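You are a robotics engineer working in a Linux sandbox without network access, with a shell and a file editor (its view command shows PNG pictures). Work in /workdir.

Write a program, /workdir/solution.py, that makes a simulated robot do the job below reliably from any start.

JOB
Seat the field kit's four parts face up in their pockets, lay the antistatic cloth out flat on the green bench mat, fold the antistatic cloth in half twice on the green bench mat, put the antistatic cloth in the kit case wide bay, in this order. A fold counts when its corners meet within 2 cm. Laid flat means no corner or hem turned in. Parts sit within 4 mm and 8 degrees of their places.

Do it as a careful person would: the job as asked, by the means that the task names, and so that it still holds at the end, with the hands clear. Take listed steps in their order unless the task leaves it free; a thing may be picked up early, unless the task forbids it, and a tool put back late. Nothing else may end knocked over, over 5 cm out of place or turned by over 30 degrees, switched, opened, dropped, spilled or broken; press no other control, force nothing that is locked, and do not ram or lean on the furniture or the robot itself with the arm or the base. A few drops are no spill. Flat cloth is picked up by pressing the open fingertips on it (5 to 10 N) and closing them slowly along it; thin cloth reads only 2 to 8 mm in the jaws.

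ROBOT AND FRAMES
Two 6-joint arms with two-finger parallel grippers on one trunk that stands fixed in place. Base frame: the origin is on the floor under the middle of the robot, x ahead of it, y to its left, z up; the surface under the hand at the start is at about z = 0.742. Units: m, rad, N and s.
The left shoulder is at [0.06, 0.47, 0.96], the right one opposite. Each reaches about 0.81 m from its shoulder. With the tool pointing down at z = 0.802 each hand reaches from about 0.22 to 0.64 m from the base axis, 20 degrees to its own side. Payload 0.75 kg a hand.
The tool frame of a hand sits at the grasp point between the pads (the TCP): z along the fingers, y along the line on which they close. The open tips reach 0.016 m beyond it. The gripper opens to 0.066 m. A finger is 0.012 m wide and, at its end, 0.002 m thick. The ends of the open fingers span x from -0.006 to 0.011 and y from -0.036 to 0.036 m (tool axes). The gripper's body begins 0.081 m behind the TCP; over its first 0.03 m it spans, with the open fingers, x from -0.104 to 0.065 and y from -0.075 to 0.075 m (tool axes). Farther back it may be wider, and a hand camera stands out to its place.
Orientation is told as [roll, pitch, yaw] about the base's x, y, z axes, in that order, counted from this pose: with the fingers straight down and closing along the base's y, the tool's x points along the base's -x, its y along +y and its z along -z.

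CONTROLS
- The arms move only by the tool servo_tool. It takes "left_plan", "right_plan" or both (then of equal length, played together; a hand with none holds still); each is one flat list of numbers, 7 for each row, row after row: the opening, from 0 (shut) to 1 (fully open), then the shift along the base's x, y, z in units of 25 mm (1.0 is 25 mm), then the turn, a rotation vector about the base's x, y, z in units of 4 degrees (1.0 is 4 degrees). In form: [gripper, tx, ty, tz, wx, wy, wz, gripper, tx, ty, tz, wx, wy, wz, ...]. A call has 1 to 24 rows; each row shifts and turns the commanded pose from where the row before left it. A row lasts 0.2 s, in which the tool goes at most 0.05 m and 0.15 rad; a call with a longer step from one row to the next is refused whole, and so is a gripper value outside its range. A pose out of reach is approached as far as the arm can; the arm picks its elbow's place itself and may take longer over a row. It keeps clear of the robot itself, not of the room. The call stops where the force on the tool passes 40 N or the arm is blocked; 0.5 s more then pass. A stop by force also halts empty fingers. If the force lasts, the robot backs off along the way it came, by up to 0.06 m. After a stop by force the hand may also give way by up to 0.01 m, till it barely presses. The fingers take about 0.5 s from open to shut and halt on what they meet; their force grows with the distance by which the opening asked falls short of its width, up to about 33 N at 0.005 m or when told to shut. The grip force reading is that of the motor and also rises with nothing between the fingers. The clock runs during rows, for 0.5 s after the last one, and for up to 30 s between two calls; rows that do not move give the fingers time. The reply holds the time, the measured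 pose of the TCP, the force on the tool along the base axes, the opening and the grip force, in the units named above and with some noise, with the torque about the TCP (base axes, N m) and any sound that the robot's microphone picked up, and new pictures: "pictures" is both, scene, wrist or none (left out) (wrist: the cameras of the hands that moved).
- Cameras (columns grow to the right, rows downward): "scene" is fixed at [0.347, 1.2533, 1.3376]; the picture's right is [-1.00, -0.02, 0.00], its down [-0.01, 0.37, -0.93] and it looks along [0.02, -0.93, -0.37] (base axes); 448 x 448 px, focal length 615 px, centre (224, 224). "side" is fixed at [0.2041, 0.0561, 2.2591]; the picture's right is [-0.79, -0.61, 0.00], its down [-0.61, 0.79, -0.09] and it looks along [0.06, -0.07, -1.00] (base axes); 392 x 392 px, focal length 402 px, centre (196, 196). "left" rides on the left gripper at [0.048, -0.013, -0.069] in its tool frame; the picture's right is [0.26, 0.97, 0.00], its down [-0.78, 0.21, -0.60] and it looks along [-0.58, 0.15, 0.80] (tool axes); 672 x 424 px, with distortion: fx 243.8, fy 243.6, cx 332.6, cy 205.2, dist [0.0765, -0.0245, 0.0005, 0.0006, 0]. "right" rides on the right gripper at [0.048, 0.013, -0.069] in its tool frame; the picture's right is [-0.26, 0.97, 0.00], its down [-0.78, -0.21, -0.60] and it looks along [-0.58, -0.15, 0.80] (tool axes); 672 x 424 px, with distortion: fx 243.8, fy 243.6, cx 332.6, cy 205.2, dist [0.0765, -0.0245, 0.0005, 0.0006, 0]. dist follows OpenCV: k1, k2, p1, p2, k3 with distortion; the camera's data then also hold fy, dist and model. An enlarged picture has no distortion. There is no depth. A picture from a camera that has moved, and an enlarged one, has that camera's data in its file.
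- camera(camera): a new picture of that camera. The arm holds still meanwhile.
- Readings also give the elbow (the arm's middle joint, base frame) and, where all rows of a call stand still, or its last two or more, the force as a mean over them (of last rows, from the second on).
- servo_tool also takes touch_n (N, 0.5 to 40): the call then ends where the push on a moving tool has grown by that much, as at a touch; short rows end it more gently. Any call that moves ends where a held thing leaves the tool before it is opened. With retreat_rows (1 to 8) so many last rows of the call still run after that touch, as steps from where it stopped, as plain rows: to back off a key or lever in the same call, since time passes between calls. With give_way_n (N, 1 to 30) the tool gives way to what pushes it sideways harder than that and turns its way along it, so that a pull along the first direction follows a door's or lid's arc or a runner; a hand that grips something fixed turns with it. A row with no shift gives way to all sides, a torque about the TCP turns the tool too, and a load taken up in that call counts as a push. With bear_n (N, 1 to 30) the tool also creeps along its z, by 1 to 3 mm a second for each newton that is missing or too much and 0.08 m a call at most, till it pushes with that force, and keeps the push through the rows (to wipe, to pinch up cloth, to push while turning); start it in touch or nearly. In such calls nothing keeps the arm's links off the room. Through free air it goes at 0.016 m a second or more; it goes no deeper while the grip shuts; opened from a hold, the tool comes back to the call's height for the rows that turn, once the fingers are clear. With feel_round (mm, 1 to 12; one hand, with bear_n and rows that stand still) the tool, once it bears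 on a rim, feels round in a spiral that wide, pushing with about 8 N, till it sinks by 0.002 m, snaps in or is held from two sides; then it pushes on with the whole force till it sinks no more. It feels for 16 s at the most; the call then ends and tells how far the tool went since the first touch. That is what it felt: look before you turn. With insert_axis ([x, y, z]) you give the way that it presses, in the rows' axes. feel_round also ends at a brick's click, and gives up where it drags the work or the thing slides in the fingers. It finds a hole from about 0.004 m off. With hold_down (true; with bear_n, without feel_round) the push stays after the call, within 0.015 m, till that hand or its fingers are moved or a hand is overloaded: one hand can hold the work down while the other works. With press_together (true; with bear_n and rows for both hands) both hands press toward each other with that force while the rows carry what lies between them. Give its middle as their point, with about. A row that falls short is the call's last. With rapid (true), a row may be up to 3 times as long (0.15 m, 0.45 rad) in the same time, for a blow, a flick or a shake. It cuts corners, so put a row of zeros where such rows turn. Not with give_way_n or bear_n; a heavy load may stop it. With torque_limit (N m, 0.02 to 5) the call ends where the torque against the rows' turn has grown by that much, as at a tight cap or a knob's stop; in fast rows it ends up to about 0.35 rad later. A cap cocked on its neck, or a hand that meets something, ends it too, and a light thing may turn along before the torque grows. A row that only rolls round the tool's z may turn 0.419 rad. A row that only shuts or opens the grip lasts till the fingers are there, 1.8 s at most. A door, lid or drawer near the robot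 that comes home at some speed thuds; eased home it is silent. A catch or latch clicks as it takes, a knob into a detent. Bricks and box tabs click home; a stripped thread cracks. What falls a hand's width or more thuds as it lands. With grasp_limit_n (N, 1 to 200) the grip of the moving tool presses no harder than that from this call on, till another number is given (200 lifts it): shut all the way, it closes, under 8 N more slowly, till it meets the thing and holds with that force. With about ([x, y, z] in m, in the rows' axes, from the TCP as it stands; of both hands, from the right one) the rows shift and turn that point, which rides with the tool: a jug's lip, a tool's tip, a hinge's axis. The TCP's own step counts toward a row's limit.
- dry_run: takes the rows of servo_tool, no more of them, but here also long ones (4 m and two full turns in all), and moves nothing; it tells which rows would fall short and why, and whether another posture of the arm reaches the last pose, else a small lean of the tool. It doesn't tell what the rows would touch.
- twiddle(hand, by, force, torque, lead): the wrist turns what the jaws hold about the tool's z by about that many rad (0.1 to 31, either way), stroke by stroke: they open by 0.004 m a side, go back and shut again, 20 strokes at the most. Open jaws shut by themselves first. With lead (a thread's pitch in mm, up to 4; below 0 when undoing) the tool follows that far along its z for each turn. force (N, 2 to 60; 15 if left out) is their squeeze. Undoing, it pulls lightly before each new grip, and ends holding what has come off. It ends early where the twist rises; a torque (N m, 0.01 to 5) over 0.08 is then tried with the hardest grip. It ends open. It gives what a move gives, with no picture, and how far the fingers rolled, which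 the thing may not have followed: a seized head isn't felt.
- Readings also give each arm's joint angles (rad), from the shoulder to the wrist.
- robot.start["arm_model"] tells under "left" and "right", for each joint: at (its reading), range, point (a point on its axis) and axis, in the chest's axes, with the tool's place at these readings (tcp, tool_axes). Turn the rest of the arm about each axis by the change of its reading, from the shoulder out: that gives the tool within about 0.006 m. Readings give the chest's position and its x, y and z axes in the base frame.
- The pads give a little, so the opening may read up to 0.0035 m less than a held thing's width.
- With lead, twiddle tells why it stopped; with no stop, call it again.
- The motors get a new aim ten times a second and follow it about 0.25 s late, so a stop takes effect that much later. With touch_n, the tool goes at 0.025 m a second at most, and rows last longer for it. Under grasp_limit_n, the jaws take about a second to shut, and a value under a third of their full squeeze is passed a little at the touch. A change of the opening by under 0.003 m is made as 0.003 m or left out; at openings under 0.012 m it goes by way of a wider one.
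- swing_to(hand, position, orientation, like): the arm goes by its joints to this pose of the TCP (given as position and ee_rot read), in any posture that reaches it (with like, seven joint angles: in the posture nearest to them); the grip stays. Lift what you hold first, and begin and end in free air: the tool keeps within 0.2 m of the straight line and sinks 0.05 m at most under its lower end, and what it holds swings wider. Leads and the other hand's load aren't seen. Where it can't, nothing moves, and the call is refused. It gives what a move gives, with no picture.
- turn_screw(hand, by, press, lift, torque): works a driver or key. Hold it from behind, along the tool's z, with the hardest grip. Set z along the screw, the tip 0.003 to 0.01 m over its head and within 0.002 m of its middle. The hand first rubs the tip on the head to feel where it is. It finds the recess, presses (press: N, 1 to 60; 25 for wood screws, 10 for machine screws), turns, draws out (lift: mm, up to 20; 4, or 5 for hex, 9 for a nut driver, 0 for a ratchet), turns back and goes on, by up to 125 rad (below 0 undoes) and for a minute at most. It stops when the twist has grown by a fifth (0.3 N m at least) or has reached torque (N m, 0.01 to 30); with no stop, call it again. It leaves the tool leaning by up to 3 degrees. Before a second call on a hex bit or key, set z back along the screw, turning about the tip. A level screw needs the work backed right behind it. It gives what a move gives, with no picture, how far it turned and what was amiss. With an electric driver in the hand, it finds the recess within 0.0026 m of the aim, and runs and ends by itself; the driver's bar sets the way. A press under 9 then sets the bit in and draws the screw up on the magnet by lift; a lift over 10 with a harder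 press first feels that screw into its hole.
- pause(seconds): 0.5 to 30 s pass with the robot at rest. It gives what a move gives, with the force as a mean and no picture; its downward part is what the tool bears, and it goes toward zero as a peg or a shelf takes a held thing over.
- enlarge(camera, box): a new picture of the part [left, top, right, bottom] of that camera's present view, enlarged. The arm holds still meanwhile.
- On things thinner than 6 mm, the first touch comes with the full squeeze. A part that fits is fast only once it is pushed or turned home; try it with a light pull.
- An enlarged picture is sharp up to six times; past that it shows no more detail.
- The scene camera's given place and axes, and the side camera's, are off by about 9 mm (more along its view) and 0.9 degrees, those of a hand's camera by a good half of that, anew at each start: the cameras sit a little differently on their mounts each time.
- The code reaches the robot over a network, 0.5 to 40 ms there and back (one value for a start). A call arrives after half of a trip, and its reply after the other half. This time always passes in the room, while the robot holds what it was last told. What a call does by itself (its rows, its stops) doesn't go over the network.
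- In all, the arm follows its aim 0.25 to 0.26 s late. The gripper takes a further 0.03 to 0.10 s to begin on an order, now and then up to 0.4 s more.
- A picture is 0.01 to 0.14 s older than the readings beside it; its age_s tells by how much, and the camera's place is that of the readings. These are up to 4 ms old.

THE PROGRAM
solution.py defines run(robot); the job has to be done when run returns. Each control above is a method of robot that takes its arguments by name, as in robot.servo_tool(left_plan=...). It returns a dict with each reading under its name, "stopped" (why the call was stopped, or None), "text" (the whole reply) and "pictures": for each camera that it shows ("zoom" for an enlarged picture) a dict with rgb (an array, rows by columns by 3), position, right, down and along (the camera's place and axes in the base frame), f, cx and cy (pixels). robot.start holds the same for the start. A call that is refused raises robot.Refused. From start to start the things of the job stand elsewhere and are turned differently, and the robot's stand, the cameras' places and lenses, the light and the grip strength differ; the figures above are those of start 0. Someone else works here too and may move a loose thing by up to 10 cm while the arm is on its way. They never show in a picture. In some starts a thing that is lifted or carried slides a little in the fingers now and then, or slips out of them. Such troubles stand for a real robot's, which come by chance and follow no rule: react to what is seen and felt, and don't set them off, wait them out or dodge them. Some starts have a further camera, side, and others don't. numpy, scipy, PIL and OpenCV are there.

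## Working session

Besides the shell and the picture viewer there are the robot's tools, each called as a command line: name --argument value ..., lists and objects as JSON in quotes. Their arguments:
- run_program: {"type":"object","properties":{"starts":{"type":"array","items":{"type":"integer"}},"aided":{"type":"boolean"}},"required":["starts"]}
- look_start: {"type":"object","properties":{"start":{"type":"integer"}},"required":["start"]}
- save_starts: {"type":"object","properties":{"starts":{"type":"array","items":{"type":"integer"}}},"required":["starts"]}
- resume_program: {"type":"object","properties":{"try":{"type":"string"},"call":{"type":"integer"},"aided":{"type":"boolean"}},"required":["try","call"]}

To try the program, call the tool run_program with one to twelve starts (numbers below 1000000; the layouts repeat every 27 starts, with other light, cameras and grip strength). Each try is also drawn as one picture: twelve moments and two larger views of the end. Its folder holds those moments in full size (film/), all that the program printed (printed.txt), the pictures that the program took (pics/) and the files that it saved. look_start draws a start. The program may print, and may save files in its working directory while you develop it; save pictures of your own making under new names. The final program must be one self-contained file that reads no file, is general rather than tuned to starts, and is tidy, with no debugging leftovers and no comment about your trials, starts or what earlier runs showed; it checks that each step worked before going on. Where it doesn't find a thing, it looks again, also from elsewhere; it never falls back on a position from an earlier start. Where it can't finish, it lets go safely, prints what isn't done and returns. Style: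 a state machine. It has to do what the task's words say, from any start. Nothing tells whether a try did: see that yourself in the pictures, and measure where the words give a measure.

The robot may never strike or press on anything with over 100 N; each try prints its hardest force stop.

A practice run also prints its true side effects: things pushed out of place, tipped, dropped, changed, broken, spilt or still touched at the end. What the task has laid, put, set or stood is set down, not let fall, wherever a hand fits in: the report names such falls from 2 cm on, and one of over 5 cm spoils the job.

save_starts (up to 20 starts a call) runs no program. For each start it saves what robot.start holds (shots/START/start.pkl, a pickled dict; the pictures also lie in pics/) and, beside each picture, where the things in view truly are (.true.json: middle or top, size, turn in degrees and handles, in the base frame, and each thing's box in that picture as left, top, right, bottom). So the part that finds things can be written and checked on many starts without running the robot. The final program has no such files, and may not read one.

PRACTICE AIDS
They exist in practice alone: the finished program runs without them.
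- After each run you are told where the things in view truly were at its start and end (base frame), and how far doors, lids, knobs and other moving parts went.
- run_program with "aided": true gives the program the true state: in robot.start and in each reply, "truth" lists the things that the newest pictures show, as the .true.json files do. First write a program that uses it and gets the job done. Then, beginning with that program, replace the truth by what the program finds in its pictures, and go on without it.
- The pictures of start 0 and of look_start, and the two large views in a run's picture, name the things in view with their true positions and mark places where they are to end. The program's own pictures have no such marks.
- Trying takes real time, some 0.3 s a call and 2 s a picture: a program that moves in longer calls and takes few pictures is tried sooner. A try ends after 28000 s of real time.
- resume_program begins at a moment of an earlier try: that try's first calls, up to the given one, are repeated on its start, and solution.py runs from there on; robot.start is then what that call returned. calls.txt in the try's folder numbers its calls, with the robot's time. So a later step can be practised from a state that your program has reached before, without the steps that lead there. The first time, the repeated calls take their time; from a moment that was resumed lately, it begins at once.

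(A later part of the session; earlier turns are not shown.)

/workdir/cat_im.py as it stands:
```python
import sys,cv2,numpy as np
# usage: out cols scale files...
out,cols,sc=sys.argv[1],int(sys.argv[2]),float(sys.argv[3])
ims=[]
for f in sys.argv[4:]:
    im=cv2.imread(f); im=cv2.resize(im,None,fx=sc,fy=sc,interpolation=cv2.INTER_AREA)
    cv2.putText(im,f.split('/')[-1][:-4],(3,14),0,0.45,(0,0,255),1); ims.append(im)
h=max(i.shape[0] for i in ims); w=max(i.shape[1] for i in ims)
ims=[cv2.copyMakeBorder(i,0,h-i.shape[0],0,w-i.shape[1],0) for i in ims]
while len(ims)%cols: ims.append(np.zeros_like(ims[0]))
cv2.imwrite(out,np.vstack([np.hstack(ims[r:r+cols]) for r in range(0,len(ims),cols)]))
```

```bash
cd /workdir; cat e4.py e6.py e8.py
```

```text
def park(arm): return np.array([0.27,0.5*arm.side,1.05]),tool_axes(0.0)
def survey(rig):
    st=rig.robot.start; height=0.742
    pts=[]
    for arm in rig.arms:
        v=arm.view(st['pictures'][arm.name]); pts.append(v.on_level(mat_border(v)[0],height)[:,:2])
    centre=np.percentile(np.vstack(pts),[5,95],axis=0).mean(0); log('rough mat',centre)
    pictures={}
    for arm,other in (rig.arms[::-1],rig.arms):
        pictures[arm]=[]
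        for k,(radius,swing,z,twist,tilt) in enumerate([(0.38,0.1,1.29,0.0,-0.15),(0.50,0.2,1.21,-0.5,0.0),(0.42,-0.25,1.13,0.5,0.0),(0.52,-0.3,1.2,0.2,-0.1),(0.55,-0.05,1.12,-0.4,0.4),(0.45,0.15,1.1,-0.9,0.1)]):
            b=arm.bearing(centre)-arm.side*swing
            tip=at(arm.kin.shoulder[:2]+radius*direction(b),z)
            yaw=heading(centre-tip[:2])*0.5+0.5*b-arm.side*twist
            axes=tool_axes(yaw,tilt); pose=tip+axes[:,2]*(arm.kin.hand+TIP_LENGTH),axes
            paths={arm:[pose]}
            if k==0: paths[other]=[park(other)]
            rig.move(paths); rig.grip({arm:1})
            pictures[arm].append(rig.picture(arm))
    t=time.process_time()
    mat,z,e=calibrate(pictures,height); log('mat',mat.numbers(),z,e,'cpu',time.process_time()-t)
    for a in rig.arms: log(a.name,np.degrees(a.offsets).round(1),(a.mount[0]-a.told_mount[0])*1e3,a.gains)
    return mat,z
SIDE=0.32
class W: k=0
def cloth_mask(rgb):
    red,blue,bright=tints(rgb)
    return (red>0.2)&(blue>-0.07)&(blue>0.3*red-0.25)&(bright>35),bright
def resample(c,step=0.003):
    c=np.vstack([c,c[:1]]); s=np.r_[0,np.cumsum(np.linalg.norm(np.diff(c,axis=0),axis=1))]; t=np.arange(0,s[-1],step)
    return np.stack([np.interp(t,s,c[:,0]),np.interp(t,s,c[:,1])],1)
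def cross(a,b): return a[...,0]*b[...,1]-a[...,1]*b[...,0]
class Tip:
    def __init__(s,point,inward,angle,index): s.point,s.inward,s.angle,s.index=point,inward,angle,index
class Shape:
    def __init__(s,c):
        from scipy.ndimage import gaussian_filter1d
        c=resample(gaussian_filter1d(c,1.2,axis=0,mode='wrap')); s.area=cross(c,np.roll(c,-1,0)).sum()/2
        if s.area<0: c=c[::-1]; s.area=-s.area
        s.c=c; s.centre=c.mean(0); k=13; a=np.roll(c,k,0)-c; b=np.roll(c,-k,0)-c
        ang=np.arctan2(cross(b,a),(a*b).sum(1))%(2*np.pi); s.tips=[]
        for i in np.argsort(ang):
            if ang[i]>2.45: break
            if all(np.linalg.norm(c[i]-t.point)>0.03 for t in s.tips): s.tips.append(Tip(c[i],unit(unit(a[i])+unit(b[i])),ang[i],i))
        d=np.linalg.norm(c[:,None]-c,axis=-1); s.length=d.max()
    def depth(s,p): return cv2.pointPolygonTest(s.c.astype(np.float32),(float(p[0]),float(p[1])),True)
    def between(s,a,b): return np.roll(s.c,-a.index,0)[:(b.index-a.index)%len(s.c)+1]
    def hems(s):
        out=[]
        for a,b in itertools.permutations(s.tips,2):
            l=np.linalg.norm(b.point-a.point)
            if not 0.265<l<0.345: continue
            bow=abs(cross(s.between(a,b)-a.point,unit(b.point-a.point))).max()
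            sq=sorted([abs(a.angle-1.62),abs(b.angle-1.62)])
            if bow<0.03 and sq[0]<0.35: out.append((abs(l-0.312)/0.02+bow/0.015+sq[0]/0.2+sq[1]/0.8,a,b))
        return sorted(out,key=lambda h:h[0])
def over(arm,target,tilt,z=1.35):
    b=arm.bearing(target); d=np.linalg.norm(np.asarray(target[:2])-arm.kin.shoulder[:2])
    r=np.clip(d-0.10,0.2,0.405); axes=tool_axes(b,tilt)
    return at(arm.kin.shoulder[:2]+r*direction(b),z)+axes[:,2]*0.216,axes
def look_cloth(rig,tag,target):
    L,R=rig.arms
    for a in rig.arms: a.opening=FULL_OPENING
    lp=over(L,W.mat.centre+[-0.05,0.05],0.15); lp=(lp[0]-at(direction(L.bearing(lp[0])),0)*0.05,lp[1])
    rig.move({L:[lp],R:[over(R,target,-0.15)]},0.22); rig.grip({a:FULL_OPENING for a in rig.arms})
    views=[rig.look(L),rig.look(R)]
    rig.move({R:[over(R,target,0.25)]}); rig.grip({R:FULL_OPENING}); views.append(rig.look(R))
    ch=Chart((0.18,-0.8),(0.82,0.25),W.z+0.002,0.0015); num=den=0; ims=0
    for v in views:
        rgb,shown=ch.draw(v); m,br=cloth_mask(rgb); d=ch.points-v.position
        w=shrink(shown&(br>40),3)*(d[...,2]/np.linalg.norm(d,axis=-1))**12
        num=num+w*m; den=den+w; ims=ims+w[...,None]*rgb
    im=np.clip(ims/(den[...,None]+1e-12),0,255).astype(np.uint8)
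    m=blobs(grow(shrink(shrink(grow(num>0.5*den+1e-12,2),2),1),1),500)[0]; sh=Shape(ch.places(outline(m)))
    W.im,W.ch,W.tag=im,ch,tag
    t=rig.robot.truth.get('antistatic cloth')
    if t:
        for i,p in enumerate(t['own_corners']): cv2.circle(im,tuple(ch.cells(p).round().astype(int).tolist()),3,(0,0,255),-1)
        log(tag,np.array(t['own_corners']).tolist(),t['lies_open'],t['top_z']); W.tag+=' %.2f'%t['lies_open']
    log('area %.4f len %.3f'%(sh.area,sh.length),[(t.point.round(3).tolist(),round(np.degrees(t.angle))) for t in sh.tips])
    W.k+=1; draw(); W.sh=sh
    return sh
def draw(marks=()):
    for p,line,o in marks:
        n=direction(line+np.pi/2)*o/2; cv2.line(W.im,*[tuple(W.ch.cells(q).round().astype(int).tolist()) for q in (p-n,p+n)],(255,255,0),2)
    y0=int(W.ch.cells([0,W.mat.centre[1]-0.5])[0]); im=W.im[:400,max(y0,0):y0+510][::-1,::-1].copy(); cv2.putText(im,W.tag,(5,25),0,0.8,(255,0,0),2)
    cv2.imwrite('m%02d.png'%W.k,im[:,:,::-1])
BODY=np.array([[x,y,-0.097] for x,y in((-0.104,0.04),(-0.104,-0.04),(0.0,0.075),(0.0,-0.075),(0.065,0.05),(0.065,-0.05))])
def clear(p,R): return p[2]+(BODY@R.T)[:,2].min()>W.z+0.006
def face(arm,xy,line,near=None):
    b=arm.bearing(xy); yaw=b+wrap(line-b,np.pi); best=None
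    for f in np.arange(0,1.01,0.1):
        y=yaw+(b-yaw)*f; p=arm.leaning(at(xy,W.z-0.003),y,0,0.9)
        if p and arm.reaches(p[0]+0.06*UP,p[1]): return y,p[1]
    return None
def pinch(rig,jobs,opening=0.04,force=6,steps=3):
    faces={a:face(a,xy,line) for a,(xy,line) in jobs.items()}
    draw([(jobs[a][0],faces[a][0],opening) for a in jobs])
    goal={a:(at(xy,W.z+0.004),faces[a][1]) for a,(xy,line) in jobs.items()}
    for a in jobs: a.opening=opening; a.yaw=faces[a][0]
    rig.move({a:[(g[0]+0.09*UP,g[1]),(g[0]+0.03*UP,g[1])] for a,g in goal.items()},0.22)
    rig.settle({a:(g[0]+0.025*UP,g[1]) for a,g in goal.items()},0.002,2)
    rig.move({a:[g] for a,g in goal.items()},0.06); rig.settle(goal,0.002,1)
    rig.grip({a:opening for a in jobs},2,bear_n=force); log('pressed',[(a.name,((a.pose()[0]-goal[a][0])*1e3).round(1)) for a in jobs])
    plan=[]
    for g in np.linspace(opening,0,steps+1)[1:]: plan+=[float(g/FULL_OPENING),0,0,0,0,0,0]
    r=rig.robot.servo_tool(**{a.name+'_plan':plan for a in jobs},bear_n=force)
    for a in jobs: a.opening=0; a.read(r)
    log('closed',[(a.name,a.gap,((a.pose()[0]-goal[a][0])*1e3).round(1),'tilt %.2f'%np.arccos(-goal[a][1][2,2])) for a in jobs])
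    s=rig.move({a:[(g[0]+0.04*UP,g[1])] for a,g in goal.items()},0.08,pictures='wrist'); log('lifted',[a.gap for a in jobs])
    ok=not s and all(a.gap>0.0012 for a in jobs)
    if not ok:
        log('PINCHFAIL'); rig.move({a:[(g[0]+0.01*UP,g[1])] for a,g in goal.items()},0.08); release(rig,list(jobs))
    return ok
def carry(arm,p,yaw):
    b=arm.bearing(p)
    for t in np.arange(0,1.5,0.04):
        R=turn(np.array([np.sin(b),-np.cos(b),0])*t)@tool_axes(yaw)
        if arm.reaches(p,R):
            p=np.array(p)
            while not clear(p,R): p[2]+=0.002
            return p,R
    raise Trouble('reach %s %s'%(arm.name,p))
def release(rig,arms,o=0.03):
    rig.grip({a:o for a in arms},2)
    rig.move({a:[(a.pose()[0]+0.06*UP,a.pose()[1])] for a in arms},0.1)
def hang_drag(rig,body):
    a=rig.right; x=W.mat.centre[0]-0.09; y=W.mat.centre[1]; p=a.pose()[0]
    yaw=a.yaw+wrap(np.pi/2-heading(body)); 
    if abs(yaw-0.3)>2.3: yaw=wrap(yaw)
    if abs(yaw-0.3)>2.3: yaw=wrap(yaw,np.pi)
    if yaw<-1: yaw+=np.pi
    y0=y-0.36
    path=[carry(a,at(p,W.z+0.15),a.yaw),carry(a,at((p[:2]+[x,y0])/2,W.z+0.33),(a.yaw+yaw)/2),carry(a,np.array([x,y0,W.z+0.46]),yaw)]
    s=rig.move({a:path},0.2) or rig.grip({a:0},3)
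    s=s or rig.move({a:[carry(a,np.array([x,y0+0.47*u,W.z+0.45-0.41*u]),yaw) for u in (0.25,0.5,0.75,1)]+[carry(a,np.array([x,y+0.18,W.z+0.01]),yaw)]},0.15)
    release(rig,[a])
def lay(rig,depth,stretch=0.05):
    A=L,R=rig.arms; d=L.pose()[0]-R.pose()[0]; w=np.linalg.norm(d[:2]); rot=wrap(np.pi/2-heading(d)); yaw={a:a.yaw+rot for a in A}
    near=W.mat.centre[0]-MAT_HALF[0]; yl=W.mat.centre[1]+MAT_HALF[1]-0.028
    x0=near-0.02; x1=near+0.015+depth; mid=(L.pose()[0]+R.pose()[0])/2
    def pair(c,w,r=rot): 
        u=direction(heading(d)+r); return {a:carry(a,c+at(u,0)*a.side*w/2,a.yaw+r) for a in A}
    def go(ps,v,**o): return rig.move({a:[p[a] for p in ps] for a in A},v,**o)
    top=np.array([x0+0.03,yl-w/2-stretch/2,W.z+depth+0.05]); w-=0.005
    s=go([pair(at(mid+(top-mid)*u,W.z+h),w,rot*u) for u,h in((0.05,0.14),(0.35,0.24),(0.7,depth+0.05),(1,depth+0.05))],0.18)
    if not s:
        r=go([pair(top,w+stretch)],0.05,touch_n=3.0); w2=np.linalg.norm(L.pose()[0]-R.pose()[0]); log('stretch %.3f -> %.3f'%(w,w2),bool(r),[a.gap for a in A],rig.robot.log[-1][2]['left_force'],rig.robot.log[-1][2]['right_force'])
        w=w2-0.004; rig.robot.camera(camera='scene'); yc=yl-w/2
        s=go([pair(np.array([x0+(x1-x0)*u,yc,W.z+h]),w) for u,h in((0,depth+0.01),(0.3,depth*0.72),(0.6,depth*0.38),(0.88,0.035),(1,0.012))],0.12)
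    log('laid',[a.gap for a in A])
    if s: rig.move({a:[carry(a,at(a.pose()[0]*0.5+0.5*at(W.mat.centre+[-0.08,0.17*a.side],0),W.z+0.03),yaw[a])] for a in A})
    release(rig,A)
def grab(t,inset=0.024): return t.point+inset*t.inward,heading(t.inward)
def tow(rig,t,to):
    R=rig.right
    if pinch(rig,{R:grab(t)}): rig.move({R:[carry(R,at(to,W.z+0.03),R.yaw),carry(R,at(to,W.z+0.01),R.yaw)]},0.1); release(rig,[R])
def assign(rig,a,b):
    L,R=rig.arms; opts=[(p,q) for p,q in((a,b),(b,a)) if face(L,*p) and face(R,*q) and abs(wrap(heading(p[0]-q[0])-np.pi/2))<1.75]
    return min(opts,key=lambda o:o[1][0][1]-o[0][0][1]) if opts else None
def flatten_step(rig,sh,rng):
    L,R=rig.arms; cover=sh.area/SIDE**2
    if cover>0.42:
        for score,a,b in sorted(sh.hems(),key=lambda h:h[0]+8*(h[1].point[0]+h[2].point[0])*(cover>0.8)):
            o=assign(rig,grab(a),grab(b)); log('hem',score,a.point,b.point,bool(o))
            if o:
                if pinch(rig,{L:o[0],R:o[1]}): lay(rig,SIDE-0.015,0.04); return 'hem'
                return 'hemfail'
    ends=max(itertools.combinations(sh.tips,2),key=lambda p:np.linalg.norm(p[0].point-p[1].point)) if len(sh.tips)>1 else None
    if ends and sh.length>0.36:
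        g,c=sorted(ends,key=lambda t:-t.point[1]); axis=unit(g.point-c.point); skew=wrap(heading(c.inward)-heading(axis)); log('kite',np.degrees(c.angle),np.degrees(skew))
        if 1.25<c.angle<1.95:
            if sh.length<0.41: q=grab(c)
            else:
                sg=-1 if skew>0 else 1
                j=(c.index-sg*28)%len(sh.c); t=unit(sh.c[(j+4)%len(sh.c)]-sh.c[j-4]); n=np.array([-t[1],t[0]]); q=sh.c[j]+0.022*n,heading(n)+0.8*sg
            o=assign(rig,grab(g),q)
            if o:
                if pinch(rig,{L:o[0],R:o[1]}): lay(rig,0.265,0.05); return 'kite'
                return 'kitefail'
        t=c
    else:
        T=[t for t in sh.tips if t.point[1]>W.mat.centre[1]-0.44 and face(R,*grab(t))]
        t=min(T,key=lambda t:t.angle-6*np.linalg.norm(t.point-sh.centre)+rng.normal()*0.1+(4*t.point[1] if sh.length>0.28 else 0))
    if pinch(rig,{R:grab(t)}): hang_drag(rig,t.inward); return 'drag'
    return 'dragfail'
SIDE=0.345
def refine(sh,t):
    n=len(sh.c); lines=[]
    for sg in (1,-1):
        p=sh.c[(t.index+sg*np.arange(4,22))%n]; m=p.mean(0); d=np.linalg.svd(p-m)[2][0]; lines.append((m,d*np.sign(d@(m-t.point))))
    (m1,d1),(m2,d2)=lines; k=cross(m2-m1,d2)/(cross(d1,d2)+1e-9); p=m1+k*d1
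    return (p if np.linalg.norm(p-t.point)<0.009 else t.point),d1,d2
def hems(s):
    out=[]
    for a,b in itertools.permutations(s.tips,2):
        l=np.linalg.norm(b.point-a.point)
        if not 0.275<l<0.365: continue
        bow=abs(cross(s.between(a,b)-a.point,unit(b.point-a.point))).max()
        sq=sorted([abs(a.angle-1.62),abs(b.angle-1.62)])
        if bow<0.03 and sq[0]<0.35: out.append((abs(l-0.338)/0.02+bow/0.015+sq[0]/0.2+sq[1]/0.8,a,b))
    return sorted(out,key=lambda h:h[0])
def carry(arm,p,yaw):
    b=arm.bearing(p); yaw=b+np.clip(yaw-b,-2.6,2.6)
    for t in np.arange(0,1.5,0.04):
        R=turn(np.array([np.sin(b),-np.cos(b),0])*t)@tool_axes(yaw)
        if arm.reaches(p,R):
            p=np.array(p)
            while not clear(p,R): p[2]+=0.002
            return p,R
    raise Trouble('reach %s %s'%(arm.name,p))
def close_on(rig,slides,force):
    A=list(slides)
    for attempt in range(4):
        rig.grip({a:a.opening for a in A},6 if attempt==0 else 3,bear_n=force)
        n=max(int(np.ceil(max(a.opening for a in A)/0.004)),1); plans={}
        for a in A:
            sh=slides[a]*a.opening/2/n/0.025+[0,0,1e-3]; plans[a.name+'_plan']=[float(x) for o in np.linspace(a.opening,0,n+1)[1:] for x in (o/FULL_OPENING,*sh,0,0,0)]+[0,0,0,1e-3,0,0,0]*3
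        r=rig.robot.servo_tool(**plans,bear_n=force)
        for a in A: a.read(r); a.opening=0 if not r['stopped'] else min(a.gap,a.opening)
        if not r['stopped']: break
    for a in A: a.opening=0
def pinch(rig,options,force=10,partner=None):
    todo={a:list(o) for a,o in options.items()}; held={}; first=True; marks=[]
    while todo:
        jobs={a:o.pop(0) for a,o in todo.items()}; faces={a:face(a,j[0],j[1]) for a,j in jobs.items()}
        if None in faces.values(): break
        goal={a:(at(j[0],W.z+0.004),faces[a][1]) for a,j in jobs.items()}; slides={}
        for a,j in jobs.items():
            a.opening=j[2]; a.yaw=faces[a][0]; marks.append((j[0],a.yaw,j[2])); y=goal[a][1][:,1]*[1,1,0]
            other=[o[0][0] for b,o in options.items() if b is not a]
            slides[a]=y*np.clip(3*(y[:2]@unit(other[0]-j[0])),-1,1) if other else y*0
        if first: rig.move({a:[(g[0]+0.09*UP,g[1]),(g[0]+0.03*UP,g[1])] for a,g in goal.items()},0.22)
        else: rig.move({a:[(g[0]+0.02*UP,g[1])] for a,g in goal.items()},0.1)
        first=False
        rig.settle({a:(g[0]+0.02*UP,g[1]) for a,g in goal.items()},0.002,2)
        rig.move({a:[g] for a,g in goal.items()},0.06); rig.settle(goal,0.0015,2)
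        close_on(rig,slides,force); g1={a:a.gap for a in jobs}
        rig.move({a:[(a.pose()[0]+0.016*UP,goal[a][1])] for a in jobs},0.05,pictures='wrist')
        for a,j in jobs.items():
            ok=a.gap>0.0012; log('P',a.name,j[3],'tilt %.2f'%np.arccos(-goal[a][1][2,2]),g1[a],a.gap,'OK' if ok else 'fail')
            if ok: held[a]=j; del todo[a]
        if any(not o for o in todo.values()): break
    draw(marks)
    if todo: release(rig,list(options)); return None
    return held
def lay(rig,depth,w=None,twist=0,height=0.012,sweep=0):
    A=L,R=rig.arms; d=L.pose()[0]-R.pose()[0]; rot=wrap(np.pi/2-heading(d)); probe=w is None; w0=np.linalg.norm(d[:2]); w=w0 if probe else w
    near=W.mat.centre[0]-MAT_HALF[0]; yl=W.mat.centre[1]+MAT_HALF[1]-0.028
    x0=near-0.02; x1=near+0.015+depth; mid=(L.pose()[0]+R.pose()[0])/2
    def pair(c,w,r=rot,tw=0): 
        u=direction(heading(d)+r); return {a:carry(a,c+at(u,0)*a.side*w/2,a.yaw+r-a.side*tw) for a in A}
    def go(ps,v,**o): return rig.move({a:[p[a] for p in ps] for a in A},v,**o)
    top=np.array([x0+0.03,yl-w/2-0.03*probe,W.z+depth+0.05])
    s=go([pair(at(mid+(top-mid)*u,W.z+h),w0-0.005,rot*u) for u,h in((0.05,0.14),(0.35,0.24),(0.7,depth+0.05),(1,depth+0.05))]+[pair(top,w+0.008*probe)],0.18)
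    if not s:
        if probe:
            r=go([pair(top,w+0.07)],0.05,touch_n=4.0); w2=np.linalg.norm(L.pose()[0]-R.pose()[0]); log('stretch %.3f -> %.3f'%(w,w2),bool(r),[a.gap for a in A]); w=w2-0.004
        yc=yl-w/2
        s=go([pair(np.array([x0+(x1-x0)*u,yc,W.z+h]),w,rot,twist*k) for u,h,k in((0,depth+0.01,0.3),(0.3,depth*0.72,0.7),(0.6,depth*0.38,1),(0.88,0.04,1),(1,height,1))],0.12)
    log('laid',[a.gap for a in A])
    if s: rig.move({a:[carry(a,at(a.pose()[0]*0.5+0.5*at(W.mat.centre+[-0.08,0.17*a.side],0),W.z+0.03),a.yaw+rot)] for a in A})
    rig.grip({a:0.022 for a in A},2,pictures='wrist')
    if sweep and not s:
        g={a:carry(a,at(a.pose()[0]+[0.035,0.008*a.side,0],W.z+0.007),a.yaw+rot-a.side*twist) for a in A}
        rig.move({a:[(g[a][0]-[0.03,0.008*a.side,0],g[a][1]),g[a]] for a in A},0.05)
    rig.move({a:[(a.pose()[0]+0.06*UP,a.pose()[1])] for a in A},0.1)
SPECS={'D30':(12.5,12.5,'d',30),'D40':(17,17,'d',40),'D24':(10,10,'d',24),'X30':(10,17,'x',30),'X30o':(10,11,'x',30),'X40':(11,22,'x',40),'A30':(13,13,'a',30),'BIG':(22,22,'d',44)}
def spec(p,u,v,name):
    a,b,k,o=SPECS[name]; line={'d':heading(u+v),'x':heading(u),'a':heading(u-v)}[k]
    return p+(a*u+b*v)/1000,line,o/1000,name
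def plain(t,insets=(0.024,0.032,0.04)): return [(t.point+i*t.inward,heading(t.inward),0.04,'plain') for i in insets]
def assign(rig,a,b):
    L,R=rig.arms; opts=[(p,q) for p,q in((a,b),(b,a)) if face(L,*p[0][:2]) and face(R,*q[0][:2]) and abs(wrap(heading(p[0][0]-q[0][0])-np.pi/2))<1.75]
    return min(opts,key=lambda o:o[1][0][0][1]-o[0][0][0][1]) if opts else None
def flatten_step(rig,sh,rng):
    L,R=rig.arms; cover=sh.area/SIDE**2
    if cover>0.38:
        for score,a,b in sorted(hems(sh),key=lambda h:h[0]+12*(h[1].point[0]+h[2].point[0])*(cover>0.72)):
            names=[str(n) for n in rng.permutation(['D30','D24','X30','X30o','X40','A30'])[:2]]+['D40','BIG']; opts=[]
            for t,k in((a,0),(b,1)):
                p,d1,d2=refine(sh,t); u,v=(d1,d2) if k==0 else (d2,d1)
                opts.append([spec(p,u,v,n) for n in names] if abs(t.angle-1.62)<0.2 and cover>0.72 else plain(t))
            o=assign(rig,*opts); log('hem',score,a.point,b.point,bool(o))
            if o:
                held=pinch(rig,{L:o[0],R:o[1]})
                if not held: return 'hemfail'
                tw=0 if held[L][3][0]=='X' else [0,np.pi/2][rng.integers(2)]; h=[0.01,0.025][rng.integers(2)]; sw=rng.integers(2)
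                lay(rig,SIDE-0.02,np.linalg.norm(held[L][0]-held[R][0]),tw,h,sw); return '%s %s t%d h%d s%d'%(held[L][3],held[R][3],tw>0,h*1000,sw)
    ends=max(itertools.combinations(sh.tips,2),key=lambda p:np.linalg.norm(p[0].point-p[1].point)) if len(sh.tips)>1 else None
    if ends and sh.length>0.37:
        g,c=sorted(ends,key=lambda t:-t.point[1]); axis=unit(g.point-c.point); skew=wrap(heading(c.inward)-heading(axis)); log('kite',np.degrees(c.angle),np.degrees(skew))
        if 1.25<c.angle<1.95:
            if sh.length<0.42: q=plain(c)
            else:
                sg=-1 if skew>0 else 1
                j=(c.index-sg*26)%len(sh.c); t=unit(sh.c[(j+4)%len(sh.c)]-sh.c[j-4]); n=np.array([-t[1],t[0]]); q=[(sh.c[j]+i*n,heading(n)+0.8*sg,0.04,'P') for i in(0.022,0.028)]
            o=assign(rig,plain(g),q)
            if o:
                if pinch(rig,{L:o[0],R:o[1]}): lay(rig,0.28); return 'kite'
                return 'kitefail'
        t=c
    else:
        T=[t for t in sh.tips if t.point[1]>W.mat.centre[1]-0.44 and face(R,*grab(t))]
        t=min(T,key=lambda t:t.angle-6*np.linalg.norm(t.point-sh.centre)+rng.normal()*0.1+(12*t.point[1] if sh.centre[1]>W.mat.centre[1]-0.15 else 0))
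    if pinch(rig,{R:plain(t)}): hang_drag(rig,t.inward); return 'drag'
    return 'dragfail'
```

```bash
cd /workdir; cat e9.py e9m.py e8m.py dev.py mkres.py mm.py; cat runs/013_start0/log.txt; ls runs/012_start4/pics
```

```text
class Pinch:
    def __init__(s,point,closing,opening,rise=0.0,name='',facing=None,lean=0.0):
        s.point,s.closing,s.opening,s.rise,s.name,s.facing,s.lean=point,unit(closing),opening,rise,name,facing,lean
def can_press(arm,tip,R):
    return all(arm.reaches(tip+R[:,2]*d,R) for d in (0.02,-0.05)) and arm.joints_for(tip,R)[2]>0.62
def pinch_pose(arm,p,most=0.7):
    b=arm.bearing(p.point); pref=b if p.facing is None else p.facing
    yaw=pref+wrap(heading(p.closing)+np.pi/2-pref,np.pi); yaw=b+wrap(yaw-b); tip=at(p.point,W.z); toward=wrap(b-yaw,np.pi); sg=np.sign(np.cos(yaw-b))
    for cost,dev,tilt in sorted((t+2*d,d,t) for d in np.arange(0,min(most,abs(toward))+0.01,0.1) for t in np.arange(p.lean,0.76,0.05)):
        y=yaw+dev*np.sign(toward); R=tool_axes(y,sg*tilt)
        if can_press(arm,tip,R) and clear(tip,R): return y,turn(np.cross(at(p.closing,0),UP)*p.rise/p.opening)@R
    return None
def pinch(rig,options,force=10,least=0.0012):
    todo={a:list(o) for a,o in options.items()}; held={}; first=True; marks=[]
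    while todo:
        jobs={a:o.pop(0) for a,o in todo.items()}; faces={a:pinch_pose(a,j) for a,j in jobs.items()}
        if None in faces.values(): log('no pose'); break
        goal={a:(at(j.point,W.z+0.005+j.rise),faces[a][1]) for a,j in jobs.items()}; slides={}
        for a,j in jobs.items():
            a.opening=j.opening; a.yaw=faces[a][0]; marks.append((j.point,a.yaw,j.opening)); y=goal[a][1][:,1]*[1,1,0]
            other=[o[0].point for b,o in options.items() if b is not a]
            slides[a]=y*np.clip(1.5*(y[:2]@unit(other[0]-j.point)),-1,1) if other else y*0
        if first: rig.move({a:[(g[0]+0.09*UP,g[1]),(g[0]+0.03*UP,g[1])] for a,g in goal.items()},0.22)
        else: rig.move({a:[(g[0]+0.02*UP,g[1])] for a,g in goal.items()},0.1)
        first=False
        rig.settle({a:(g[0]+0.02*UP,g[1]) for a,g in goal.items()},0.002,2)
        rig.move({a:[g] for a,g in goal.items()},0.06); rig.settle(goal,0.0015,2)
        close_on(rig,slides,force); g1={a:a.gap for a in jobs}
        rig.move({a:[(a.pose()[0]+0.02*UP,goal[a][1])] for a in jobs},0.05,pictures='wrist')
        for a,j in jobs.items():
            ok=a.gap>least; log('P',a.name,j.name,'tilt %.2f'%np.arccos(-goal[a][1][2,2]),g1[a],a.gap,'OK' if ok else 'fail')
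            if ok: held[a]=j; del todo[a]
        if any(not o for o in todo.values()): break
    draw(marks)
    if todo: release(rig,list(options)); return None
    return held
def quad(sh):
    box=cv2.boxPoints(cv2.minAreaRect(sh.c.astype(np.float32))).astype(float); m=box.mean(0)
    box=box[np.argsort([wrap(heading(p-m)-np.pi/2+np.pi)  for p in box])]
    lines=[]
    for a,b in zip(box,np.roll(box,-1,0)):
        u=unit(b-a); s=(sh.c-a)@u/np.linalg.norm(b-a); d=cross(u,sh.c-a); p=sh.c[(s>0.1)&(s<0.9)&(d<0.05)]; c=p.mean(0); lines.append((c,np.linalg.svd(p-c)[2][0]))
    out=[]
    for (m1,d1),(m2,d2) in zip(np.roll(lines,1,0),lines): out.append(m1+d1*cross(m2-m1,d2)/cross(d1,d2))
    out=np.array(out); o=lambda v: out[np.argmax((out-m)@v)]
    return o([-1,1]),o([-1,-1]),o([1,-1]),o([1,1])
def shift_pose(a,base,p):
    tip,R=base; b=a.bearing(p)
    for t in np.arange(0,1.2,0.04):
        Q=turn(np.array([np.sin(b),-np.cos(b),0])*t)@R
        if a.reaches(p,Q): return p,Q
    raise Trouble('reach')
def hang_fold(rig,held,end,way,half=0.1725,pitch=0.0):
    A=list(held); base={a:a.pose() for a in A}; mid=np.mean([held[a].point for a in A],0); off={a:held[a].point-mid for a in A}
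    d=off[A[0]]; rot=wrap(heading(way)+np.pi/2-heading(d),np.pi); Rz=about(2,rot)
    def pair(c,h,k=1,pt=0): 
        Q=about(2,rot*k); P=turn(np.cross(UP,at(way,0))*pt)
        return {a:shift_pose(a,(None,P@Q@base[a][1]),at(c,W.z+h)+Q@at(off[a],0)) for a in A}
    def go(ps,v,**o): return rig.move({a:[p[a] for p in ps] for a in A},v,**o)
    start=end-way*(half+0.045)
    s=go([pair(mid,half*0.5,0),pair(mid,half+0.025,0),pair(start,half+0.02)],0.1); rig.grip({a:0 for a in A},3,pictures='both'); log('hung',[a.gap for a in A])
    s=go([pair(start+(end-start)*u,h,1,pitch*u) for u,h in((0.3,half*0.75),(0.6,half*0.42),(0.88,0.035),(1,0.014))],0.08)
    rig.grip({a:0.024 for a in A},2,pictures='wrist')
    rig.move({a:[(a.pose()[0]+0.06*UP+at(way,0)*0.01,a.pose()[1])] for a in A},0.1)
def zoom(rig,a,p,size):
    v=a.view(rig.picture(a)); px=v.pixels(at(p,W.z)); r=size/2*243/np.linalg.norm(at(p,W.z)-v.position)
    rig.robot.enlarge(camera=a.name,box=[int(max(px[0]-r*1.58,0)),int(max(px[1]-r,0)),int(min(px[0]+r*1.58,671)),int(min(px[1]+r,423))])
def run(robot):
    global log
    robot=Logged(robot); log=robot.say; rig=resumed(robot); L,R=rig.arms
    try:
        near=W.mat.centre[0]-MAT_HALF[0]; left=W.mat.centre[1]+MAT_HALF[1]
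        sh=look_cloth(rig,'flat',W.mat.centre+[-0.05,0]); nl,nr,fr,fl=quad(sh); log('quad',nl,nr,fr,fl)
        ml,mr=(nl+fl)/2,(nr+fr)/2; u=unit(ml-mr); v=np.array([u[1],-u[0]])
        if W.start!=0: opt={L:[Pinch(ml-i*u,v,o,0,'ridge') for i,o in((0.014,0.034),(0.018,0.04),(0.024,0.05))],R:[Pinch(mr+i*u,v,o,0,'ridge') for i,o in((0.014,0.034),(0.018,0.04),(0.024,0.05))]}
        else: opt={L:[Pinch(ml-i*u,-u,o,0.0015,'scoop') for i,o in((0.011,0.03),(0.013,0.034),(0.016,0.04))],R:[Pinch(mr+i*u,u,o,0.0015,'scoop') for i,o in((0.011,0.03),(0.013,0.034),(0.016,0.04))]}
        held=pinch(rig,opt)
        hang_fold(rig,held,np.array([near+0.03,left-0.19]),np.array([-1.0,0]),pitch=0.5)
        sh=look_cloth(rig,'fold1',W.mat.centre+[-0.1,0]); nl,nr,fr,fl=quad(sh); log('quad',nl,nr,fr,fl); zoom(rig,R,fr,0.2)
        mn,mf=(nl+nr)/2,(fl+fr)/2; u=unit(mf-mn); v=np.array([u[1],-u[0]])
        opt={L:[Pinch(mn+i*u,u,o,0.003,'scoopfold') for i,o in((0.012,0.036),(0.016,0.044))]}
        if W.start==4: opt[R]=[Pinch(mf-i*u,v,o,0,'ridge2',0.0) for i,o in((0.02,0.04),(0.024,0.05))]
        else: opt[R]=[Pinch(mf-i*u,-u,o,0.003,'scoop2',None,0.3) for i,o in((0.016,0.044),(0.02,0.052))]
        held=pinch(rig,opt)
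        hang_fold(rig,held,np.array([near+0.19,min(left-0.03,0.03)]),np.array([0,1.0]))
        sh=look_cloth(rig,'fold2',W.mat.centre+[-0.05,0.03]); nl,nr,fr,fl=quad(sh); log('quad',nl,nr,fr,fl); zoom(rig,R,sh.centre,0.25)
        rig.move({R:[park(R)]})
        m=(nl+fl)/2; u=unit((nr+fr)/2-m)
        held=pinch(rig,{L:[Pinch(m+i*u,u,o,0.005,'packet',0.0) for i,o in((0.014,0.044),(0.018,0.052))]})
        base=L.pose(); bay=W.mat.to_base([0.065,0.362]); p=base[0]
        P=lambda x,y,h: shift_pose(L,base,np.array([x,y,W.z+h]))
        if W.start==4:
            rig.move({L:[P(p[0],p[1]-0.03,0.1),P(p[0],p[1]-0.06,0.21)]},0.1); rig.grip({L:0},3,pictures='both')
            rig.move({L:[P(bay[0],bay[1]-0.13,0.2),P(bay[0],bay[1]-0.04,0.13),P(bay[0],bay[1]+0.04,0.06),P(bay[0],bay[1]+0.08,0.018)]},0.08)
        else:
            rig.move({L:[P(p[0]+0.03,p[1]+0.0,0.06),P(bay[0]-0.02,bay[1]-0.16,0.075),P(bay[0]+0.01,bay[1]-0.07,0.075)]},0.08); rig.grip({L:0},3,pictures='both')
            rig.move({L:[P(bay[0]+0.005,bay[1]+0.04,0.05),P(bay[0],bay[1]+0.08,0.018)]},0.08)
        release(rig,[L]); rig.move({L:[over(L,bay,0.0,1.25)]}); rig.grip({L:FULL_OPENING},2); zoom(rig,L,bay,0.3); log(robot.truth['antistatic cloth']['own_corners'],robot.truth['antistatic cloth']['lies_open'])
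    finally: robot.save({a.name:(a.offsets,a.mount,a.gains) for a in rig.arms})
def run(robot):
    global log
    robot=Logged(robot); log=robot.say; rig=Rig(robot); rng=np.random.default_rng(int(robot.start['pictures']['left']['rgb'].sum()))
    try:
        W.mat,W.z=survey(rig); tag='heap'; target=W.mat.centre+[-0.03,-0.33]
        for k in range(11):
            sh=look_cloth(rig,tag,target)
            if k==10: break
            tag=flatten_step(rig,sh,rng); target=W.mat.centre+[-0.05,-0.0] if tag!='dragfail' else sh.centre
    finally: robot.save({a.name:(a.offsets,a.mount,a.gains) for a in rig.arms})
import glob,pickle,sys
exec(''.join(open(f).read() for f in sorted(glob.glob('/workdir/src/[0-9]*.py'))))
np.set_printoptions(suppress=True,precision=4,linewidth=170)
class FakeRobot:
    def __init__(s,start): s.start=start
def load(run):
    L,extra=pickle.load(open(glob.glob(f'/workdir/runs/{run}')[0]+'/log.pkl','rb'))
    for n,kw,r in L:
        for p in r['pictures'].values(): p['rgb']=cv2.imdecode(p['rgb'],1)
    rig=Rig(FakeRobot(L[0][2]))
    for a in rig.arms:
        if extra and a.name in extra: a.offsets,a.mount,a.gains=extra[a.name]
    V={i:getattr(rig,kw['camera']).view(list(r['pictures'].values())[0]) for i,(n,kw,r) in enumerate(L) if n in('camera','enlarge') and kw['camera'] in('left','right')}
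    return L,rig,V,extra
def ortho(v,x0,x1,y0,y1,z,res):
    X,Y=np.meshgrid(np.arange(x1,x0,-res),np.arange(y1,y0,-res),indexing='ij')
    px=v.pixels(np.stack([X,Y,np.full_like(X,z)],-1)).astype(np.float32)
    return np.clip(cv2.remap(v.rgb,px[...,0],px[...,1],cv2.INTER_CUBIC),0,255).astype(np.uint8)
def show(ims,cols,out='/workdir/v/a.png',sc=1):
    h=max(i.shape[0] for i in ims); w=max(i.shape[1] for i in ims)
    ims=[cv2.copyMakeBorder(np.clip(i,0,255).astype(np.uint8),0,h-i.shape[0]+2,0,w-i.shape[1]+2,0) for i in ims]
    while len(ims)%cols: ims.append(np.zeros_like(ims[0]))
    m=np.vstack([np.hstack(ims[r:r+cols]) for r in range(0,len(ims),cols)])[:,:,::-1]
    cv2.imwrite(out,m if sc==1 else cv2.resize(m,None,fx=sc,fy=sc,interpolation=cv2.INTER_AREA))
from dev import *
import base64,zlib
D={}
for name in sys.argv[1:]:
    L,rig,V,extra=load(name)
    pics={rig.right:[],rig.left:[]}
    for n,kw,r in L:
        if n=='camera' and kw['camera'] in('left','right'):
            a=getattr(rig,kw['camera'])
            if len(pics[a])<6: pics[a].append(r['pictures'][a.name])
    for a in rig.arms: a.offsets=np.zeros(6); a.mount=a.told_mount
    mat,z,e=calibrate(pics,0.742)
    st={k:v for k,v in L[0][2].items() if k not in('text','truth')}; st['pictures']={c:{k:(v.tolist() if hasattr(v,'tolist') else v) for k,v in p.items() if k!='rgb'} for c,p in st['pictures'].items()}
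    D[st['pictures']['left']['cx'],st['pictures']['left']['f']]=(int(name.split('start')[1]),st,mat.numbers().tolist(),float(z),{a.name:(a.offsets.tolist(),[m.tolist() for m in a.mount],a.gains.tolist(),np.packbits(a.fingers).tobytes(),a.fingers.shape) for a in rig.arms})
    print(name,mat.numbers(),z,e)
open('res.py','w').write('''
def resumed(robot):
    import base64,zlib
    p=robot.camera(camera='left')['pictures']['left']
    W.start,st,m,z,A=pickle.loads(zlib.decompress(base64.b64decode(%r)))[p['cx'],p['f']]
    robot.start=st; rig=Rig(robot); W.mat=Frame(*m); W.z=z
    r=robot.pause(seconds=0.5)
    for a in rig.arms:
        o,mt,g,f,sh=A[a.name]; a.offsets=np.array(o); a.mount=tuple(np.array(x) for x in mt); a.gains=np.array(g,np.float32); a.fingers=np.unpackbits(np.frombuffer(f,np.uint8))[:sh[0]*sh[1]].reshape(sh)>0
        a.read(r); a.opening=FULL_OPENING if a.gap>0.06 else (0 if a.gap<0.01 else a.gap)
    return rig
'''%base64.b64encode(zlib.compress(pickle.dumps(D))))
import sys,glob,cv2,numpy as np
# usage: run-prefix scale starts... -> v/a.png rows = starts
run,sc=sys.argv[1],float(sys.argv[2]); rows=[]
for s in sys.argv[3:]:
    s,_,rng=s.partition(':'); fs=sorted(glob.glob(f'runs/{run}_start{s}/m*.png'))
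    if rng: a,b=rng.split('-'); fs=fs[int(a):int(b) if b else None]
    ims=[cv2.resize(cv2.imread(f)[:,:int(__import__("os").environ.get("WW",999))],None,fx=sc,fy=sc,interpolation=cv2.INTER_AREA) for f in fs]
    h=max(i.shape[0] for i in ims); r=np.hstack([cv2.copyMakeBorder(i,0,h-i.shape[0]+2,0,2,0) for i in ims]); cv2.putText(r,s,(3,h-5),0,0.6,(255,255,255),2); rows.append(r)
w=max(r.shape[1] for r in rows); cv2.imwrite('v/a.png',np.vstack([cv2.copyMakeBorder(r,0,0,0,w-r.shape[1],0) for r in rows]))
9 t316 flat [[0.634, 0.105, 0.756], [0.621, -0.219, 0.753], [0.297, -0.24, 0.748], [0.297, 0.106, 0.743]] 0.97 0.757
9 t316 area 0.0992 len 0.492 [([0.664, 0.107], 36), ([0.307, 0.043], 93), ([0.304, -0.219], 96), ([0.62, -0.222], 108), ([0.662, 0.017], 139)]
9 t316 quad [0.3183 0.0296] [ 0.2981 -0.229 ] [ 0.6187 -0.2231] [0.668  0.1156]
17 t334 STOP stopped in row 3 (right hand): the held thing left the tool; the commanded pose is now the measured one
17 t334 P left ridge tilt 0.20 0.0 0.0 fail
17 t334 P right ridge tilt 0.00 0.0 0.0 fail
24 t344 STOP stopped in row 9 (right hand): the held thing left the tool; the commanded pose is now the measured one
27 t354 P left ridge tilt 0.20 0.0023 0.0023 OK
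27 t354 P right ridge tilt 0.00 0.002 0.0017 OK
29 t358 hung [0.0023, 0.002]
39 t370 fold1 [[0.431, 0.136, 0.755], [0.447, -0.191, 0.754], [0.455, -0.245, 0.745], [0.442, 0.071, 0.743]] 0.53 0.758
39 t370 area 0.0492 len 0.337 [([0.458, -0.233], 89), ([0.31, 0.057], 94), ([0.491, 0.072], 95), ([0.305, -0.208], 106)]
39 t370 quad [0.3163 0.062 ] [ 0.3029 -0.2177] [ 0.4499 -0.2219] [0.509  0.0774]
50 t384 P left scoopfold tilt 0.22 0.0 0.0 fail
50 t384 P right ridge2 tilt 0.00 0.0 0.0 fail
59 t396 P left scoopfold tilt 0.21 0.007 0.0017 OK
59 t396 P right ridge2 tilt 0.00 0.0032 0.002 OK
61 t402 hung [0.0017, 0.002]
71 t415 fold2 [[0.473, -0.118, 0.77], [0.509, -0.074, 0.754], [0.356, -0.181, 0.743], [0.488, -0.063, 0.743]] 0.28 0.798
71 t415 area 0.0295 len 0.280 [([0.363, -0.163], 75), ([0.535, 0.057], 84), ([0.533, -0.064], 114), ([0.394, 0.052], 132), ([0.327, -0.103], 134)]
71 t415 quad [ 0.33   -0.0129] [ 0.3431 -0.1619] [ 0.5488 -0.0342] [0.4954 0.0895]
82 t436 P left packet tilt 0.11 0.0081 0.0061 OK
92 t453 [[0.667, 0.188, 0.746], [0.63, 0.257, 0.757], [0.485, 0.116, 0.786], [0.612, 0.11, 0.743]] 0.32
92 t453 real 298.7704
234_right.json
234_right.png
235_left.json
235_left.png
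239_left.json
239_left.png
240_right.json
240_right.png
243_right.json
243_right.png
255_left.json
255_left.png
255_right.json
255_right.png
263_right.json
263_right.png
265_left.json
265_left.png
265_right.json
265_right.png
265_scene.json
265_scene.png
267_left.json
267_left.png
267_right.json
267_right.png
271_left.json
271_left.png
272_right.json
272_right.png
275_right.json
275_right.png
276_right.json
276_right.png
277_zoom.json
277_zoom.png
287_left.json
287_left.png
287_right.json
287_right.png
289_left.json
289_left.png
289_right.json
289_right.png
289_scene.json
289_scene.png
291_left.json
291_left.png
291_right.json
291_right.png
295_left.json
295_left.png
296_right.json
296_right.png
299_right.json
299_right.png
300_right.json
300_right.png
301_zoom.json
301_zoom.png
313_left.json
313_left.png
315_left.json
315_left.png
315_scene.json
315_scene.png
322_left.json
322_left.png
323_zoom.json
323_zoom.png
```

```bash
cd /workdir; P=runs/012_start4/pics; python cat_im.py v/a.png 3 0.75 $P/265_scene.png $P/265_left.png $P/265_right.png $P/267_left.png $P/267_right.png $P/277_zoom.png $P/289_scene.png $P/289_left.png $P/289_right.png $P/291_left.png $P/291_right.png $P/301_zoom.png
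```

```text
(no output)
```

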